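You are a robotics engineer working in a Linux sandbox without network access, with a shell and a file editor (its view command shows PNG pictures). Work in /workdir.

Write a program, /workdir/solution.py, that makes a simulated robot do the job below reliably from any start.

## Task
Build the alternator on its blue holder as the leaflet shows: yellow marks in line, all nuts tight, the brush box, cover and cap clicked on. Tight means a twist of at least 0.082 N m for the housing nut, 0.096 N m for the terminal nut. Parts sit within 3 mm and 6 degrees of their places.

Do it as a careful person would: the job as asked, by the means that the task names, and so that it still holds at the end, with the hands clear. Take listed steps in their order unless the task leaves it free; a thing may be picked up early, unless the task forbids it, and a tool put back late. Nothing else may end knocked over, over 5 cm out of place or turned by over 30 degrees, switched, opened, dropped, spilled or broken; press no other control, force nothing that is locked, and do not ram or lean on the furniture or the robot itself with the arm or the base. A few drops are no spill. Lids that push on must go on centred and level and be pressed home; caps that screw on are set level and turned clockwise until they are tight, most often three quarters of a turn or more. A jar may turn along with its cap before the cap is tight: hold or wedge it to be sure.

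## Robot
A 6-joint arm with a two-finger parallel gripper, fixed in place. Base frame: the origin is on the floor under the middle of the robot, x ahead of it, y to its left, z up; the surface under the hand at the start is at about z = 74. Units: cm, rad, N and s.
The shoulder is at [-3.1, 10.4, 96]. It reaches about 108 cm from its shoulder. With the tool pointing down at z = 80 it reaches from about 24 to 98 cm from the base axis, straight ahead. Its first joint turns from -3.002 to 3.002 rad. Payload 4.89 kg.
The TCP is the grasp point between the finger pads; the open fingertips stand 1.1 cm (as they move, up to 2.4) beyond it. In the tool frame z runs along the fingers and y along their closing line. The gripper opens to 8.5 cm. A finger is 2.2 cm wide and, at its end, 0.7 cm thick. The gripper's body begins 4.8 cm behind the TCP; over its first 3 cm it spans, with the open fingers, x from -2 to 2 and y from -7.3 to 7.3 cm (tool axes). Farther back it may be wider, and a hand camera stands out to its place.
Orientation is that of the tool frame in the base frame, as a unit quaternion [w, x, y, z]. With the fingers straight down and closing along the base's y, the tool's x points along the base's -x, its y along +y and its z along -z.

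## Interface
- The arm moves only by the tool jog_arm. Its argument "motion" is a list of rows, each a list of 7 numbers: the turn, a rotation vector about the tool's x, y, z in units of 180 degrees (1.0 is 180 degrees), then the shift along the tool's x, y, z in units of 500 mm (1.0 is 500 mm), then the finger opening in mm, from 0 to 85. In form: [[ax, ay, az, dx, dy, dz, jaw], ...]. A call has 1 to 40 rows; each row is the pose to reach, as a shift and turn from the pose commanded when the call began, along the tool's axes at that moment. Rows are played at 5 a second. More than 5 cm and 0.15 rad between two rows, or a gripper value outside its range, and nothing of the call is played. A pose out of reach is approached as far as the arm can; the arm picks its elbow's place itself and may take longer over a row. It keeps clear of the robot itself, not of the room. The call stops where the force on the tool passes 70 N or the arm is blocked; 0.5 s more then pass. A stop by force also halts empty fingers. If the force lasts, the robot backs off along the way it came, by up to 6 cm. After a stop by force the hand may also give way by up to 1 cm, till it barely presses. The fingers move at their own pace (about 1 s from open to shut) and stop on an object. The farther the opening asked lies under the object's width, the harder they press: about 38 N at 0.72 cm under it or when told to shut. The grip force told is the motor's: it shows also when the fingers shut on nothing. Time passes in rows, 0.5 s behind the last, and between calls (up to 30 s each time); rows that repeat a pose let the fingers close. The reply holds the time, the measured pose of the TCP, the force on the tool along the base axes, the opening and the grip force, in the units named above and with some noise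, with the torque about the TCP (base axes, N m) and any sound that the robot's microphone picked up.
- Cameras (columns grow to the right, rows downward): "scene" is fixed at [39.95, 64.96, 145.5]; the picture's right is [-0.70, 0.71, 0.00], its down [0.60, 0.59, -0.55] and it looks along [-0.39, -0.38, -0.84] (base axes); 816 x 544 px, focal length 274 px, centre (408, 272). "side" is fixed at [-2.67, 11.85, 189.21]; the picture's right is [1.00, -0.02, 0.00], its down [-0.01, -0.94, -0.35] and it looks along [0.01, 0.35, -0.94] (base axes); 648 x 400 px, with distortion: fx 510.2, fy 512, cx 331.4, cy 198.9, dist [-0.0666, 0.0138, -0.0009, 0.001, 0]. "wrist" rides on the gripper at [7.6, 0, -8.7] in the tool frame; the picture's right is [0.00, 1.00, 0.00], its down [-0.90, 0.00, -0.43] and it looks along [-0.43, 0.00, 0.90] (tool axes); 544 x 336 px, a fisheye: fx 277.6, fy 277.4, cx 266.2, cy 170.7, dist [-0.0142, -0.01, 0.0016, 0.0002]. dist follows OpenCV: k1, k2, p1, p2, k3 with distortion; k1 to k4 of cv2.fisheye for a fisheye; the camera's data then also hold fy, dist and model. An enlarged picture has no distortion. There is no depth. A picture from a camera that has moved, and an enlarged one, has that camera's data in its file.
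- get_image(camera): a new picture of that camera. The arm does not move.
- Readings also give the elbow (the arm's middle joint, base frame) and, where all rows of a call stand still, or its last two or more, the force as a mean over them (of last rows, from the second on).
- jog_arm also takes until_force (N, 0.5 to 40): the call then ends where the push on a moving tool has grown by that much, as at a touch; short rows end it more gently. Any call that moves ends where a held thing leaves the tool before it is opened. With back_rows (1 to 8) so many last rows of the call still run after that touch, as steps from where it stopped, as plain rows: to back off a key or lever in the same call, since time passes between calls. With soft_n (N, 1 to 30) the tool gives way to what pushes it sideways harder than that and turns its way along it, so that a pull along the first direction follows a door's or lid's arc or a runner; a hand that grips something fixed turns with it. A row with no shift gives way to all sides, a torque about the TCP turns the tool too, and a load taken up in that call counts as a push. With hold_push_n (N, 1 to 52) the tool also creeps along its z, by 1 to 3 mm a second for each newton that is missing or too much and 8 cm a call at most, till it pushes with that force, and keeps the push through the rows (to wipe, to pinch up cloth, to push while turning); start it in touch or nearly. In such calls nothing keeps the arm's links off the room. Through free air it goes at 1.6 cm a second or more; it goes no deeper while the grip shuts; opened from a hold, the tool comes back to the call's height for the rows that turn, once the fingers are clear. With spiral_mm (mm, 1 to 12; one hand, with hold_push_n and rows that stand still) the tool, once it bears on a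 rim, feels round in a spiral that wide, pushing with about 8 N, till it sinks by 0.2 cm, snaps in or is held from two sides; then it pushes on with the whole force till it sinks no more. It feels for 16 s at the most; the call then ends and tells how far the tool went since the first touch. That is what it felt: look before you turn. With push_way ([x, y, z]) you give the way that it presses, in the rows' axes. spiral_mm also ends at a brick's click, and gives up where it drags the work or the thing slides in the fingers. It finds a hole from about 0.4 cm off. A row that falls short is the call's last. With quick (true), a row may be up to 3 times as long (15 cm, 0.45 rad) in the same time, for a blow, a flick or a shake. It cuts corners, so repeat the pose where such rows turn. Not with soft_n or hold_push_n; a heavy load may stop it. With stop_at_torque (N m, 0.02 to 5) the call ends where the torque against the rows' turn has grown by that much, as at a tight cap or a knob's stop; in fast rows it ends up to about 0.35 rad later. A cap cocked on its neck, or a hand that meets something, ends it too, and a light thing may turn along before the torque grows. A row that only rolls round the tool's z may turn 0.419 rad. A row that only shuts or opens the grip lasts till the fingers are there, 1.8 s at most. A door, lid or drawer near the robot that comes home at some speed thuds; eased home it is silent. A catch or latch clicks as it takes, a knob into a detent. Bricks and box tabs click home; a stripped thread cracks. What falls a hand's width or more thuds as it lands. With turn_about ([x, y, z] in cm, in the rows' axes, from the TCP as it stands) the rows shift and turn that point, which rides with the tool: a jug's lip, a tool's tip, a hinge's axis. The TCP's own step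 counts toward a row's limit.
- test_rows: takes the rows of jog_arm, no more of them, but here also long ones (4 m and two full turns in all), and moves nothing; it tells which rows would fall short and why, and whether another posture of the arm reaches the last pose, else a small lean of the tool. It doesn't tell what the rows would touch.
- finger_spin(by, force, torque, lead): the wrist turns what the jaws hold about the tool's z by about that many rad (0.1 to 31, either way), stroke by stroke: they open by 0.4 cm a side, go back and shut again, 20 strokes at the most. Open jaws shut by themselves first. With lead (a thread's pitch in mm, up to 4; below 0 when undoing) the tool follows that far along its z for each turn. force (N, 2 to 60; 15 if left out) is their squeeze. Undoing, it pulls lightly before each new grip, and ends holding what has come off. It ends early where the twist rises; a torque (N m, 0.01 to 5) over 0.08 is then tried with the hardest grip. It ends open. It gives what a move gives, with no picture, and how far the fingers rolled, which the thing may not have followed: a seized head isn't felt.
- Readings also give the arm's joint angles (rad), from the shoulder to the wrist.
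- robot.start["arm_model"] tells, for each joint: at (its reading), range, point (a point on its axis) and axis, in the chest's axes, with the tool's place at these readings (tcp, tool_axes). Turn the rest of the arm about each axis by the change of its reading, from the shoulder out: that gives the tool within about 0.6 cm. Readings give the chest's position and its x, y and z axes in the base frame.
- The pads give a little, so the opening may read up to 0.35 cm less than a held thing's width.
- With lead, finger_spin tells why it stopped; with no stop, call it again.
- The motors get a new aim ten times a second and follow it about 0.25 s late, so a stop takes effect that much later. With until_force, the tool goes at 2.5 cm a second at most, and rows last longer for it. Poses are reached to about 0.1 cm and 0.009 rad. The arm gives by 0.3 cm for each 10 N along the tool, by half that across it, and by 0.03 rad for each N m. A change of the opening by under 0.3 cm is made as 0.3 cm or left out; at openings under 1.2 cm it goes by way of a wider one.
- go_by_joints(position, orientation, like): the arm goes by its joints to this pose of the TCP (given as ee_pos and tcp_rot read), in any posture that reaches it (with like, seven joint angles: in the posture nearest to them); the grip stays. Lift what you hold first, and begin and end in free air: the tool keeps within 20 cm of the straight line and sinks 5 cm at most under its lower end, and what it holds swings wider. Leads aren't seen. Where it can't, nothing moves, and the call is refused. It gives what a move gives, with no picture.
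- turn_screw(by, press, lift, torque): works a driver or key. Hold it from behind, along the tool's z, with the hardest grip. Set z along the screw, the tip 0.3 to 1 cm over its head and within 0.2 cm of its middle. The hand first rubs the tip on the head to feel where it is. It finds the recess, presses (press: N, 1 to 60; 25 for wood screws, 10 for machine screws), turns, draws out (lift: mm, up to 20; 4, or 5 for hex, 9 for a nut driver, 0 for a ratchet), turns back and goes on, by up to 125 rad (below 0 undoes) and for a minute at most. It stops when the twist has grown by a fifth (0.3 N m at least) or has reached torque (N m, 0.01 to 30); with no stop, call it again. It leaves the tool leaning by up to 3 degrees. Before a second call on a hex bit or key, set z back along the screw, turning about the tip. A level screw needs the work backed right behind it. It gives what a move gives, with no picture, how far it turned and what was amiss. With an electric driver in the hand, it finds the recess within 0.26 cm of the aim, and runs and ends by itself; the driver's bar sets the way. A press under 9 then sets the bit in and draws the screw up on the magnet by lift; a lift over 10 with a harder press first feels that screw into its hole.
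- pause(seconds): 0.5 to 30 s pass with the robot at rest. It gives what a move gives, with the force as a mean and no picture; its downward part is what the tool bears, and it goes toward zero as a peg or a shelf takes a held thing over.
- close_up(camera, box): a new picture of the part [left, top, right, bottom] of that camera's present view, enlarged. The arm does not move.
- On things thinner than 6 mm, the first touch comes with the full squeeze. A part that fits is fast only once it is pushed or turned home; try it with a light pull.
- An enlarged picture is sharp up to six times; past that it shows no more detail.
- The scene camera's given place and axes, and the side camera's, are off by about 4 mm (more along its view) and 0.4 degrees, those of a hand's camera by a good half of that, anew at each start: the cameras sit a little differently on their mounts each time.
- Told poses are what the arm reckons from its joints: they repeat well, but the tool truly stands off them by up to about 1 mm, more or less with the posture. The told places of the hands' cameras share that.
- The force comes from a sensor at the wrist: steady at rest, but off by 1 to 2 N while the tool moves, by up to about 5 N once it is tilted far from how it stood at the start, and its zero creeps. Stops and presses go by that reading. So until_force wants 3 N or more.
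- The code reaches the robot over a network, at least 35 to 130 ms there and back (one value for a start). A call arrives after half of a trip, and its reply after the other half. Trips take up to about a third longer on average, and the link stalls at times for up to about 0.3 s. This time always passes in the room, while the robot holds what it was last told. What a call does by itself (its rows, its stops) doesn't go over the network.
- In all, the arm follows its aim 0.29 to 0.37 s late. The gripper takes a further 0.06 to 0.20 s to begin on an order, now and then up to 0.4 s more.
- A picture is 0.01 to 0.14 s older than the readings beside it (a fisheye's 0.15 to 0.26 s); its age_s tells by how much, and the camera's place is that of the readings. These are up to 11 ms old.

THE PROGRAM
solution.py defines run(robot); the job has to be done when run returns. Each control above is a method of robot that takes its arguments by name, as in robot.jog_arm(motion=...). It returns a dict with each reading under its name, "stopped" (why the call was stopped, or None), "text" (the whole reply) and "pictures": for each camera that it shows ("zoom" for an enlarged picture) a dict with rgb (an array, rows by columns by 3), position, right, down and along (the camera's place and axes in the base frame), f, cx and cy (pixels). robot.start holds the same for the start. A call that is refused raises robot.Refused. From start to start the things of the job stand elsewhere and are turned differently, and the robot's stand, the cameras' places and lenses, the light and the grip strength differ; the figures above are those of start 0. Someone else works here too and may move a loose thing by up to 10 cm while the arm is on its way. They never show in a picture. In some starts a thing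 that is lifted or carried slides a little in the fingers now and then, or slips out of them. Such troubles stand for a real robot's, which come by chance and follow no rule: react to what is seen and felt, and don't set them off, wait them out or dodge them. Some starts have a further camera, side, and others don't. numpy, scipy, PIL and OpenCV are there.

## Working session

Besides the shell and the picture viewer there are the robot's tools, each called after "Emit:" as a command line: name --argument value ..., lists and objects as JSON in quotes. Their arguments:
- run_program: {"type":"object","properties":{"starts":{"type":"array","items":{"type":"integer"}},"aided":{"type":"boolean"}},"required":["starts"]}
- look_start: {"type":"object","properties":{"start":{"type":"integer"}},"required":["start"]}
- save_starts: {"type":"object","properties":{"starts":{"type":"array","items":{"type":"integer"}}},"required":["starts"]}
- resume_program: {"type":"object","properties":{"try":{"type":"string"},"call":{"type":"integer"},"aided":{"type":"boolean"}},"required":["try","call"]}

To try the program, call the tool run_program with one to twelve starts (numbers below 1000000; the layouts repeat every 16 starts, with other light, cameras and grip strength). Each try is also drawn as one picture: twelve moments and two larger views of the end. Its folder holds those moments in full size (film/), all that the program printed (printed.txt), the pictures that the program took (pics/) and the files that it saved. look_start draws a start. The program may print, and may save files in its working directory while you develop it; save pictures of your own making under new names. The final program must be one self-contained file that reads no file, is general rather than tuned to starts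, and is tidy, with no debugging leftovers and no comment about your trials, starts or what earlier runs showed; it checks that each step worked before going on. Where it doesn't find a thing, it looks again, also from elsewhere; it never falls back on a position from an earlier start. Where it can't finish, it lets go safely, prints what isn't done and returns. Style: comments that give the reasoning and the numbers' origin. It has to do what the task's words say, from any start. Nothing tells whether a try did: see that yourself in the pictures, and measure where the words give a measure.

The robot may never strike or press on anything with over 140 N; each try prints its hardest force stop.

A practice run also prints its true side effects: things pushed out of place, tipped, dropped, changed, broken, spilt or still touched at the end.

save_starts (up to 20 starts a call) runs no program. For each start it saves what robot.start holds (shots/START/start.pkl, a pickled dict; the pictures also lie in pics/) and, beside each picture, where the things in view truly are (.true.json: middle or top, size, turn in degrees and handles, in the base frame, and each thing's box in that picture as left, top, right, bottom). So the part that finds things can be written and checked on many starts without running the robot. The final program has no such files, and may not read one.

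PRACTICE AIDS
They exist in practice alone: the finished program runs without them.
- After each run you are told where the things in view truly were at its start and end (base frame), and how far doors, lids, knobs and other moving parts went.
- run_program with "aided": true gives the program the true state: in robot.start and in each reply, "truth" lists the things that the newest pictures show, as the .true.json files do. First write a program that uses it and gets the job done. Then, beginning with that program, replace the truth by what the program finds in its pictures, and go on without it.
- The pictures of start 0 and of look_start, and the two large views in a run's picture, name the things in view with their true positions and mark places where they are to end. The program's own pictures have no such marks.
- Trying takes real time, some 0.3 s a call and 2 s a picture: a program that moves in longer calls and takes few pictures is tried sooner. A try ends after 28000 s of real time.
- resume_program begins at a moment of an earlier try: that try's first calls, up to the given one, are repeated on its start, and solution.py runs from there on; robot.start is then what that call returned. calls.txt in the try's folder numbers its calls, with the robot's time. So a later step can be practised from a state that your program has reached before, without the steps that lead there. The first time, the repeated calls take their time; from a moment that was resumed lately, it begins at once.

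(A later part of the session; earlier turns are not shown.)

```bash
cd /workdir && cat src/d_arm.py; cat dev/b.sh dev/r6.py dev/r7.py dev/ed.py; ls dev src
```

```text
# ------------------------------------------------------------------------------------------
# The arm: paths, guarded moves and the fingers
# ------------------------------------------------------------------------------------------

WIDE_OPEN = 8.5
ROW_SHIFT, ROW_TURN = 4.5, 0.14     # a little under the 5 cm and 0.15 rad that a row may take
ROLL_LIMIT = 2.85                   # the last joint ends at 3.05 rad
HARD_GRIP = 0.8                     # this far under a thing's width the fingers press with all of 38 N
# The joints move in steps, so the readings scatter this much round the commanded pose.
SCATTER = np.diag([0.035, 0.035, 0.035, 0.0025, 0.0025, 0.004]) ** 2
LINK_SKIN = 5.0 * np.array([-UP] + [heading(a) - 0.5 * UP for a in every(PI / 3)])      # links are 9 cm thick


def hand_pose(p, yaw):
    """Fingers straight down.  The camera looks along heading(yaw); they close across it."""
    return Pose(p, turn(yaw * UP) @ np.diag([-1.0, 1.0, -1.0]))


def hand_yaw(pose):
    return Pose(R=pose.R * [-1, 1, -1]).yaw


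@functools.lru_cache(maxsize=None)
def hand_points(opening, step=0.7):
    """Points all over fingers, knuckles, palm, wrist and what it carries, in the tool frame."""
    tip, half = tip_reach(opening), opening / 2

    def steps(a, b):
        return np.linspace(a, b, 1 + math.ceil(abs(b - a) / step))

    def frame(x0, x1, y0, y1, z):
        return ([(x, y, z) for x in steps(x0, x1) for y in (y0, y1, -y0, -y1)]
                + [(x, side * y, z) for x in (x0, x1) for y in steps(y0, y1) for side in (-1, 1)])

    # Cuts through a finger, from its root to its tip: z, half its width, its inner and outer y.
    cuts = np.array([(-9.5, 2.0, 0.0, 5.5), (-6.2, 2.0, 0.0, 6.3 + half / 4), (tip - 4.6, 2.0, half, half + 3.1),
                     (tip - 4.0, 2.0, half, half + 2.6), (tip - 3.4, 1.4, half, half + 2.0),
                     (tip - 2.2, 1.1, half, half + 1.0), (tip, 1.1, half, half + 0.8)])
    points = []
    for z in np.r_[steps(-9.5, tip), cuts[:, 0]]:
        wide, inner, outer = (np.interp(z, cuts[:, 0], cuts[:, k]) for k in (1, 2, 3))
        points += frame(-wide, wide, inner, outer, z)
    for z, r in ((-6.5, 3.8), (-9.0, 4.0), (-12.0, 4.6), (-16.0, 5.0), (-20.0, 5.5), (-25.0, 6.5)):
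        points += [r * heading(a / r) + z * UP for a in steps(0, 2 * PI * r)]
    for z in (-7.8, -12.0):     # the camera on its bracket, and the box opposite to it
        points += [(x, y, z) for x in steps(3.7, 10.4) for y in steps(-2.6, 2.6)]
        points += [(x, y, z) for x in steps(-5.7, -3.7) for y in steps(-1.9, 1.9)]
    return np.unique(np.round(points, 2), axis=0)


def beside(points, columns):
    """The columns (x, y, radius, top) near the points, and each point's distance from their walls."""
    low, high, reach = points[:, :2].min(0), points[:, :2].max(0), columns[:, 2:3] + 2.0
    near = ((columns[:, :2] > low - reach) & (columns[:, :2] < high + reach)).all(1)
    columns = columns[near & (columns[:, 3] > points[:, 2].min() - 2.0)]
    return columns, cdist(points[:, :2], columns[:, :2]) - columns[:, 2]


def gap(points, columns):
    """How near the points come to any of the columns, up to 2 cm."""
    columns, aside = beside(points, columns)
    return float(np.maximum(aside, points[:, 2:] - columns[:, 3]).min(initial=2.0))


def lift_needed(points, columns):
    """How far the points must rise to pass the columns by 2 cm."""
    columns, aside = beside(points, columns)
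    return float((columns[:, 3] + 2.0 - points[:, 2:])[aside < 2.0].max(initial=0.0))


class Arm:
    def __init__(self, robot):
        self.robot = robot
        self.snapped = False                            # whether a click was heard since this was cleared
        self.read(robot.start)
        self.aim, self.doubt = self.tool, SCATTER       # the commanded pose, and its covariance
        self.jaw = WIDE_OPEN                            # the opening asked for
        self.shoulder = np.array(robot.start["chest position"]) + robot.start["arm_model"]["point"][0]

    def read(self, reply):
        w, x, y, z = reply["tcp_rot"]
        self.tool = Pose(reply["ee_pos"], Rotation.from_quat([x, y, z, w]).as_matrix())
        self.opening = reply["grip_width"]
        self.force = np.array(reply.get("mean force", reply["ft_force"]), float)
        self.torque = np.array(reply["wrist_torque"], float)
        self.stopped = reply["stopped"] or ""
        self.snapped |= "snap" in str(reply.get("heard", ""))
        self.heard = str(reply.get("heard", ""))  #D
        self.short = any(key.startswith("out of reach") for key in reply)

    # From the arm model: the wrist's centre lies 24.2 cm behind the TCP, 13.33 cm beside the
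    # arm's plane and 9.97 cm from the forearm's end; upper arm and forearm are 42.5 and 39.2 cm long.

    def _wrist(self, p, way):
        """For fingers at p that point along `way`: the tool's x at no roll, and the forearm's end."""
        wrist = p - 24.2 * way - self.shoulder
        first = math.atan2(wrist[1], wrist[0]) - math.asin(min(1.0, 13.33 / norm(wrist[:2])))
        across = heading(first + PI / 2)
        link = np.cross(across, way)
        link /= norm(link)
        return link, wrist + 9.97 * link - 13.33 * across

    def roll(self, pose):
        """The last joint's angle at that pose."""
        link, _ = self._wrist(pose.p, pose.R[:, 2])
        return math.atan2(np.cross(link, pose.R[:, 0]) @ pose.R[:, 2], link @ pose.R[:, 0])

    def rolled(self, p, roll, way=-UP):
        x = turn(roll * way) @ self._wrist(np.asarray(p, float), way)[0]
        return Pose(p, np.array([x, np.cross(way, x), way]).T)

    def spare_reach(self, pose):
        return 80.5 - norm(self._wrist(pose.p, pose.R[:, 2])[1])

    def links(self, pose):
        """Points on the underside of wrist and forearm, which hang low when the hand leans."""
        link, end = self._wrist(pose.p, pose.R[:, 2])
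        wrist, across = pose.out([0, 0, -24.2]) - self.shoulder, np.cross(UP, end) / norm(end[:2])
        along = (norm(end) ** 2 + 42.5 ** 2 - 39.2 ** 2) / (2 * norm(end))
        elbow = (along * end + math.sqrt(max(0.0, 42.5 ** 2 - along ** 2)) * np.cross(end, across)) / norm(end)
        axis = np.vstack([np.linspace(wrist - 2 * link, wrist + 9.97 * link, 4),
                          np.linspace(wrist + 9.97 * link, end - 2 * across, 5), np.linspace(end, elbow, 10)])
        return (self.shoulder + axis[:, None] + LINK_SKIN).reshape(-1, 3)

    def reaches(self, pose):
        return self.spare_reach(pose) > 0 and abs(self.roll(pose)) < ROLL_LIMIT

    def polar(self, p):
        x, y, _ = p - self.shoulder
        return math.hypot(x, y), math.atan2(y, x)

    def _rows(self, poses, jaws):
        back = self.aim.inverse()
        steps = [back @ pose for pose in poses]
        return [[*map(float, rotvec(step.R) / PI), *map(float, step.p / 50), 10.0 * float(jaw)]
                for step, jaw in zip(steps, jaws)]

    def _track(self, aim):
        """Rows count from the commanded pose, which is not told: a Kalman filter follows it."""
        swing = np.eye(6)
        swing[:3, 3:] = np.cross(np.eye(3), aim.p - self.aim.p).T
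        self.aim, self.doubt = aim, swing @ self.doubt @ swing.T + 0.03 * SCATTER
        if norm(self.force[:2]) < 2.5 and self.force[2] < 3.0:      # nothing bends the arm
            gain = self.doubt @ np.linalg.inv(self.doubt + SCATTER)
            step = gain @ np.r_[self.tool.p - aim.p, rotvec(self.tool.R @ aim.R.T)]
            self.aim = Pose(aim.p + step[:3], turn(step[3:]) @ aim.R)
            self.doubt = self.doubt - gain @ self.doubt

    def _lose_track(self):
        """After the robot has steered by itself.  It gives by 0.03 cm for each newton."""
        self.aim, self.doubt = self.tool.shifted(-0.03 * max(self.force[2], 0) * UP), 25 * SCATTER

    def _send(self, poses, jaws, **how):
        self.read(self.robot.jog_arm(motion=self._rows(poses, jaws), **how))
        way = poses[-1].p - self.aim.p
        if "on the row's line" in self.stopped and norm(way) > 0.01:
            self._track(Pose(self.aim.p + way * ((self.tool.p - self.aim.p) @ way) / (way @ way), poses[-1].R))
        elif self.stopped or self.short or "hold_push_n" in how:
            self._lose_track()
        else:
            self._track(poses[-1])
        return not (self.stopped or self.short)

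    def play(self, poses, **how):
        """Plays poses as rows.  Tells whether all were played."""
        while poses:
            poses = self.line(self.aim, poses[0], 4.95, 0.149) + poses[1:]
            if not self._send(poses[:40], [self.jaw] * 40, **how):
                return False
            poses = poses[40:]
        return True

    @staticmethod
    def line(start, goal, shift=ROW_SHIFT, angle=ROW_TURN):
        way, spin = goal.p - start.p, rotvec(goal.R @ start.R.T)
        n = max(1, math.ceil(norm(way) / shift), math.ceil(norm(spin) / angle))
        return [Pose(start.p + way * k / n, turn(spin * k / n) @ start.R) for k in range(1, n + 1)]

    def move(self, goal, shift=ROW_SHIFT):
        """Straight through free air."""
        self.follow(self.line(self.aim, goal, shift))

    def feel(self, goal, force=5.0, shift=0.25):
        """Straight to the goal or to a touch.  Tells whether it got there."""
        return self.play(self.line(self.aim, goal, shift, 0.05), until_force=force)

    def press(self, force, rows=6, **how):
        self.play([self.aim] * rows, hold_push_n=force, **how)

    def rest(self, seconds=0.5):
        self.read(self.robot.pause(seconds=seconds))

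    def fingers(self, opening):
        self.jaw = min(WIDE_OPEN, max(0.0, opening))
        self.play([self.aim] * 2)

    @staticmethod
    def rolls(start, angle):
        """Rows that only roll, and so may turn by 0.419 rad each.  Clockwise from above is positive."""
        n = max(1, math.ceil(abs(angle) / 0.41))
        return [start @ Pose.level((0, 0, 0), angle * k / n) for k in range(1, n + 1)]

    def stroke(self, angle, **how):
        """Rolls with the fingers shut.  Tells whether it went all the way."""
        return self._send(self.rolls(self.aim, angle), [self.jaw] * 40, **how)

    def regrip(self, goal, wide, tight):
        """Opens, shifts and rolls to the goal, and shuts again."""
        roll = self.roll(self.aim)
        start = self.rolled(goal.p, roll)
        rolls = self.rolls(start, self.roll(goal) - roll)
        self.jaw = tight
        # The arm follows 0.3 s late: one row at rest lets it arrive before the fingers do.
        return self._send([self.aim, start] + rolls + [rolls[-1]] * 2, [wide] * (len(rolls) + 3) + [tight])

    def route(self, goal, columns, points, near, far, swing):
        """A path round the base, between the radii near and far, that rises just enough to clear the columns.

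        A far end is left or approached at a slant, by that swing in bearing."""
        ends = []
        for pose in (self.aim, goal):
            r, bearing = self.polar(pose.p)
            ends.append(np.r_[r, bearing, self.roll(pose), turn(-bearing * UP) @ pose.R[:, 2]])
        out = [np.r_[np.clip(end[0], near, far), end[1] + swing * (end[0] > far), end[2:]] for end in ends]
        track = [ends[0]]
        for a, b in zip([ends[0]] + out, out + [ends[1]]):
            change = np.abs(b - a)
            n = math.ceil(max(math.hypot(change[0], change[1] * max(a[0], b[0])) / 3.2,
                              (abs(b[1] - a[1] - b[2] + a[2]) + norm(change[3:])) / 0.125) - 1e-6)
            track += [a + (b - a) * k / n for k in range(1, n + 1)]
        poses = []
        for r, bearing, roll, *way in track:
            p = (self.shoulder + r * heading(bearing)) * [1, 1, 0] + min(self.aim.p[2], goal.p[2]) * UP
            pose = self.rolled(p, roll, turn(bearing * UP) @ way / norm(way))
            poses.append(pose.raised(max(lift_needed(pose.out(points), columns),
                                         lift_needed(self.links(pose), columns) - 1.5)))
        need = np.array([self.aim.p[2]] + [pose.p[2] for pose in poses] + [goal.p[2]])
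        # One hump; each height is taken a step early and left a step late, as the arm cuts corners.
        need = np.maximum(np.maximum(need[:-2], need[2:]), need[1:-1])
        heights = np.minimum(np.maximum.accumulate(need), np.maximum.accumulate(need[::-1])[::-1])
        path, last = [], self.aim
        for pose, z in zip(poses, heights):
            pose = pose.raised(z - pose.p[2])
            path += self.line(last, pose, 4.8, 0.145)
            last = pose
        return path + self.line(last, goal, 3.0)

    def passable(self, path):
        """The stretch is reckoned here; whether the robot is in its own way, only the robot knows."""
        if min(map(self.spare_reach, path)) < -0.3:
            return False
        places = [self.polar(pose.p) for pose in path]
        if all(r > 52 and abs(bearing) < 2.4 for r, bearing in places) and all(pose.R[2, 2] < -0.99 for pose in path):
            return True
        rows = np.array(self._rows(path[::-math.ceil(len(path) / 40)][::-1], [self.jaw] * 40))
        # The test takes turns literally, so past 180 degrees they must go on instead of flipping over.
        for last, row in zip(rows, rows[1:]):
            if last[:3] @ row[:3] < -0.25:
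                row[:3] *= 1 - 2 / norm(row[:3])
        return "would fall short" not in self.robot.test_rows(motion=rows.tolist())["text"]

    def plan(self, goal, columns, load=np.zeros((0, 3)), then=()):
        """A path to the goal from which the poses `then` can be reached too, or None."""
        points = np.vstack([hand_points(round(self.jaw, 1), 1.5), hand_points(round(self.opening, 1), 1.5), load])
        for detour in ((0, 200, 0), (45, 200, 0), (55, 200, 0), (50, 68, 0), (50, 68, 0.3), (50, 68, -0.3)):
            path = self.route(goal, columns, points, *detour)
            if self.passable(path + list(then)):
                return path + [goal]
        return None

    def follow(self, path):
        if path is None:
            raise Trouble("there is no way for the arm")
        if not self.play(path):
            raise Trouble(f"the arm did not get through: {self.stopped or 'out of reach'}")


class Eye:
    """The wrist camera."""

    def __init__(self, robot, arm):
        self.robot, self.arm = robot, arm
        picture = robot.start["pictures"]["wrist"]
        self.lens = {key: picture[key] for key in ("f", "fy", "cx", "cy", "dist")}
        self.size = np.array(picture["rgb"].shape[1::-1])
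        self.mount = arm.tool.inverse() @ camera_pose(picture)
        self.fix = Pose()

    def look(self, point, radius):
        """An enlarged picture of all that lies within `radius` of a point."""
        q = (self.arm.tool @ self.mount).into(point)
        off = math.atan2(norm(q[:2]), q[2])
        bent = off * (1 + sum(k * off ** (2 * n + 2) for n, k in enumerate(self.lens["dist"])))
        middle = bent * q[:2] / max(norm(q[:2]), 1e-9) * [self.lens["f"], self.lens["fy"]]
        middle = np.clip(middle + [self.lens["cx"], self.lens["cy"]], 10, self.size - 10)
        # Past six times, an enlargement shows nothing more.
        half = max(self.lens["f"] * math.atan(radius / norm(q)), self.size[0] / 12)
        half = np.minimum(half, np.minimum(middle, self.size - middle))
        return self.enlarge([*(middle - half), *(middle + half)])

    def enlarge(self, box):
        picture = self.robot.close_up(camera="wrist", box=[int(round(v)) for v in box])["pictures"]["zoom"]
        return View(picture, self.arm.tool, self.arm.opening, self.fix)

    def look_around(self):
        """Two overlapping pictures of the upper two thirds of the view, which the fingers leave free."""
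        width, height = self.size
        return [self.enlarge([width * left, 0, width * (left + 0.48), height * 0.68]) for left in (0.08, 0.43)]

    def takes_in(self, hand, points):
        """Which points `look_around` would show well from that pose of the hand."""
        x, y, z = (hand @ self.mount).into(points).T
        return (np.abs(x) < 0.72 * z) & (y > -0.58 * z) & (y < 0.08 * z)


#!/bin/bash
# dev/b.sh tail.py [state file]
cd /workdir; S=tmp/state.py; if [ -n "$2" ]; then (echo -n "STATE = "; cat $2; echo) > $S; else echo "STATE = None" > $S; fi
dev/mk.sh src/[a-y]_*.py dev/dbg.py $S $1; python3 -m py_compile solution.py 2>&1 | cut -c1-200
import random
class Dropper(Builder):
    def bring(self, part, seats):
        if part.name in self.todo:
            off = self.todo.pop(part.name)
            arm, above = self.arm, SEATS[part.name][3]
            arm.snapped = False
            self.fetch(part, seats)
            seat = max(seats, key=lambda s: (arm.reaches(self.hand_for(s)), -abs(arm.roll(self.hand_for(s)) - arm.roll(arm.tool))))
            way = part.pose.p - seat.p; way = way * [1, 1, 0] / norm(way[:2])
            goal = self.hand_for(seat).raised(above + 1.0).shifted(off * way)
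            if off: goal = goal.raised(lift_needed((goal @ self.in_hand).out(part.shape.underside()), self.columns()))
            self.go(goal); say("DROP", part.name, "off", off, "height", self.depth(seat))
            arm.fingers(self.grip.width + 0.5); arm.rest(); arm.fingers(self.grip.width - HARD_GRIP)
            raise Trouble("dropped on purpose")
        return super().bring(part, seats)
def run(robot):
    robot = Spy(robot)
    w = restore(Dropper, robot, STATE); w.todo = dict(DROPS)
    try:
        w.assemble(list(DROPS))
    except (Trouble, GiveUp, robot.Refused) as reason:
        print(f"Stopped, as {reason}.")
    w.leave()
import random
TRUE = {"stator": "wound stator", "rotor": "small rotor", "sleeve": "bearing sleeve", "rectifier": "small rectifier", "regulator": "blue regulator", "bush": "terminal bush", "cover": "end cover", "cap": "terminal cap"}
class Dropper(Builder):
    def bring(self, part, seats):
        if self.todo.get(part.name):
            off = self.todo[part.name].pop()
            arm, above = self.arm, SEATS[part.name][3]
            arm.snapped = False
            self.fetch(part, seats)
            seat = max(seats, key=lambda s: (arm.reaches(self.hand_for(s)), -abs(arm.roll(self.hand_for(s)) - arm.roll(arm.tool))))
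            way = part.pose.p - seat.p; way = way * [1, 1, 0] / norm(way[:2])
            goal = self.hand_for(seat).raised(above + 1.0).shifted(off * way)
            if off: goal = goal.raised(lift_needed((goal @ self.in_hand).out(part.shape.underside()), self.columns()))
            self.go(goal); say("DROP", part.name, "off", off, "height", self.depth(seat))
            arm.fingers(self.grip.width + 0.5); arm.rest(); arm.fingers(self.grip.width - HARD_GRIP)
            r = self.robot.get_image(camera="wrist"); t = r.get("truth") or []; t = t["things"] if isinstance(t, dict) else t
            say("TRUE", [(self.holder.pose.into(x["centre"]).round(1).tolist(), x.get("tilt")) for x in t if x["name"] == TRUE.get(part.name, part.name)])
            checkpoint(self, "drop" + part.name)
            raise Trouble("dropped on purpose")
        return super().bring(part, seats)
    def assemble(self, names):
        for name in names:
            try:
                super().assemble([name])
            except GiveUp as reason:
                say("FAILED", name, reason)
                if name == "slip ring housing": raise
                self.leave()
                for part in self.parts:
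                    if part.name == name and not part.built: part.built = True
    def fasten(self, name, studs):
        for stud in studs[:2]:
            nut = self.part(name)
            if name == "housing nut": self.todo[name] = [self.rng.choice(OFFS)]
            self.persist(nut, functools.partial(self.start_nut, nut, stud))
            if name == "housing nut": self.leave_nut(nut)
            else: self.persist(nut, functools.partial(self.run_down, nut))
OFFS = (0, 1.0, 2.0, 3.5, 5.0, 7.0)
def run(robot):
    robot = Spy(robot)
    w = Dropper(robot); w.rng = random.Random(int(robot.start["pictures"]["wrist"]["rgb"].sum()))
    w.todo = {name: [w.rng.choice(OFFS)] for name in list(SEATS)[FIRST:]}
    try:
        w.build()
    except (Trouble, GiveUp, robot.Refused) as reason:
        print(f"Stopped, as {reason}.")
    w.leave()
    print("." * 1500)
def sub(p, old, new, n=1):
    s=open(p).read(); assert s.count(old)>=1, (p, old); assert n is None or s.count(old)==n, (p, old, s.count(old)); open(p,'w').write(s.replace(old,new))
def cut(p, start, end, new):
    s=open(p).read(); a=s.index(start); b=s.index(end,a) if end else len(s); open(p,'w').write(s[:a]+new+s[b:])
A,B,V,W,D,E,F,G,H=['/workdir/src/'+n+'.py' for n in 'a_head b_shapes c_vision c_wmap d_arm e_part f_scout g_hand h_job'.split()]
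dev:
b.sh
dbg.py
e1.py
ed.py
final.py
fit0.py
jm.py
js.py
meas.py
mk.sh
off.py
r0.py
r1.py
r2.py
r3.py
r4.py
r5.py
r6.py
r7.py
reg.py
sheet.py
stats.py
survey_tail.py
tr.py
truth.py
x1.py
xlib.py

src:
a_head.py
b_shapes.py
c_vision.py
c_wmap.py
d_arm.py
e_part.py
f_scout.py
g_hand.py
h_job.py
```

```bash
cd /workdir && cmp solution.py old/final_1130.py && echo same
```

```text
same
```

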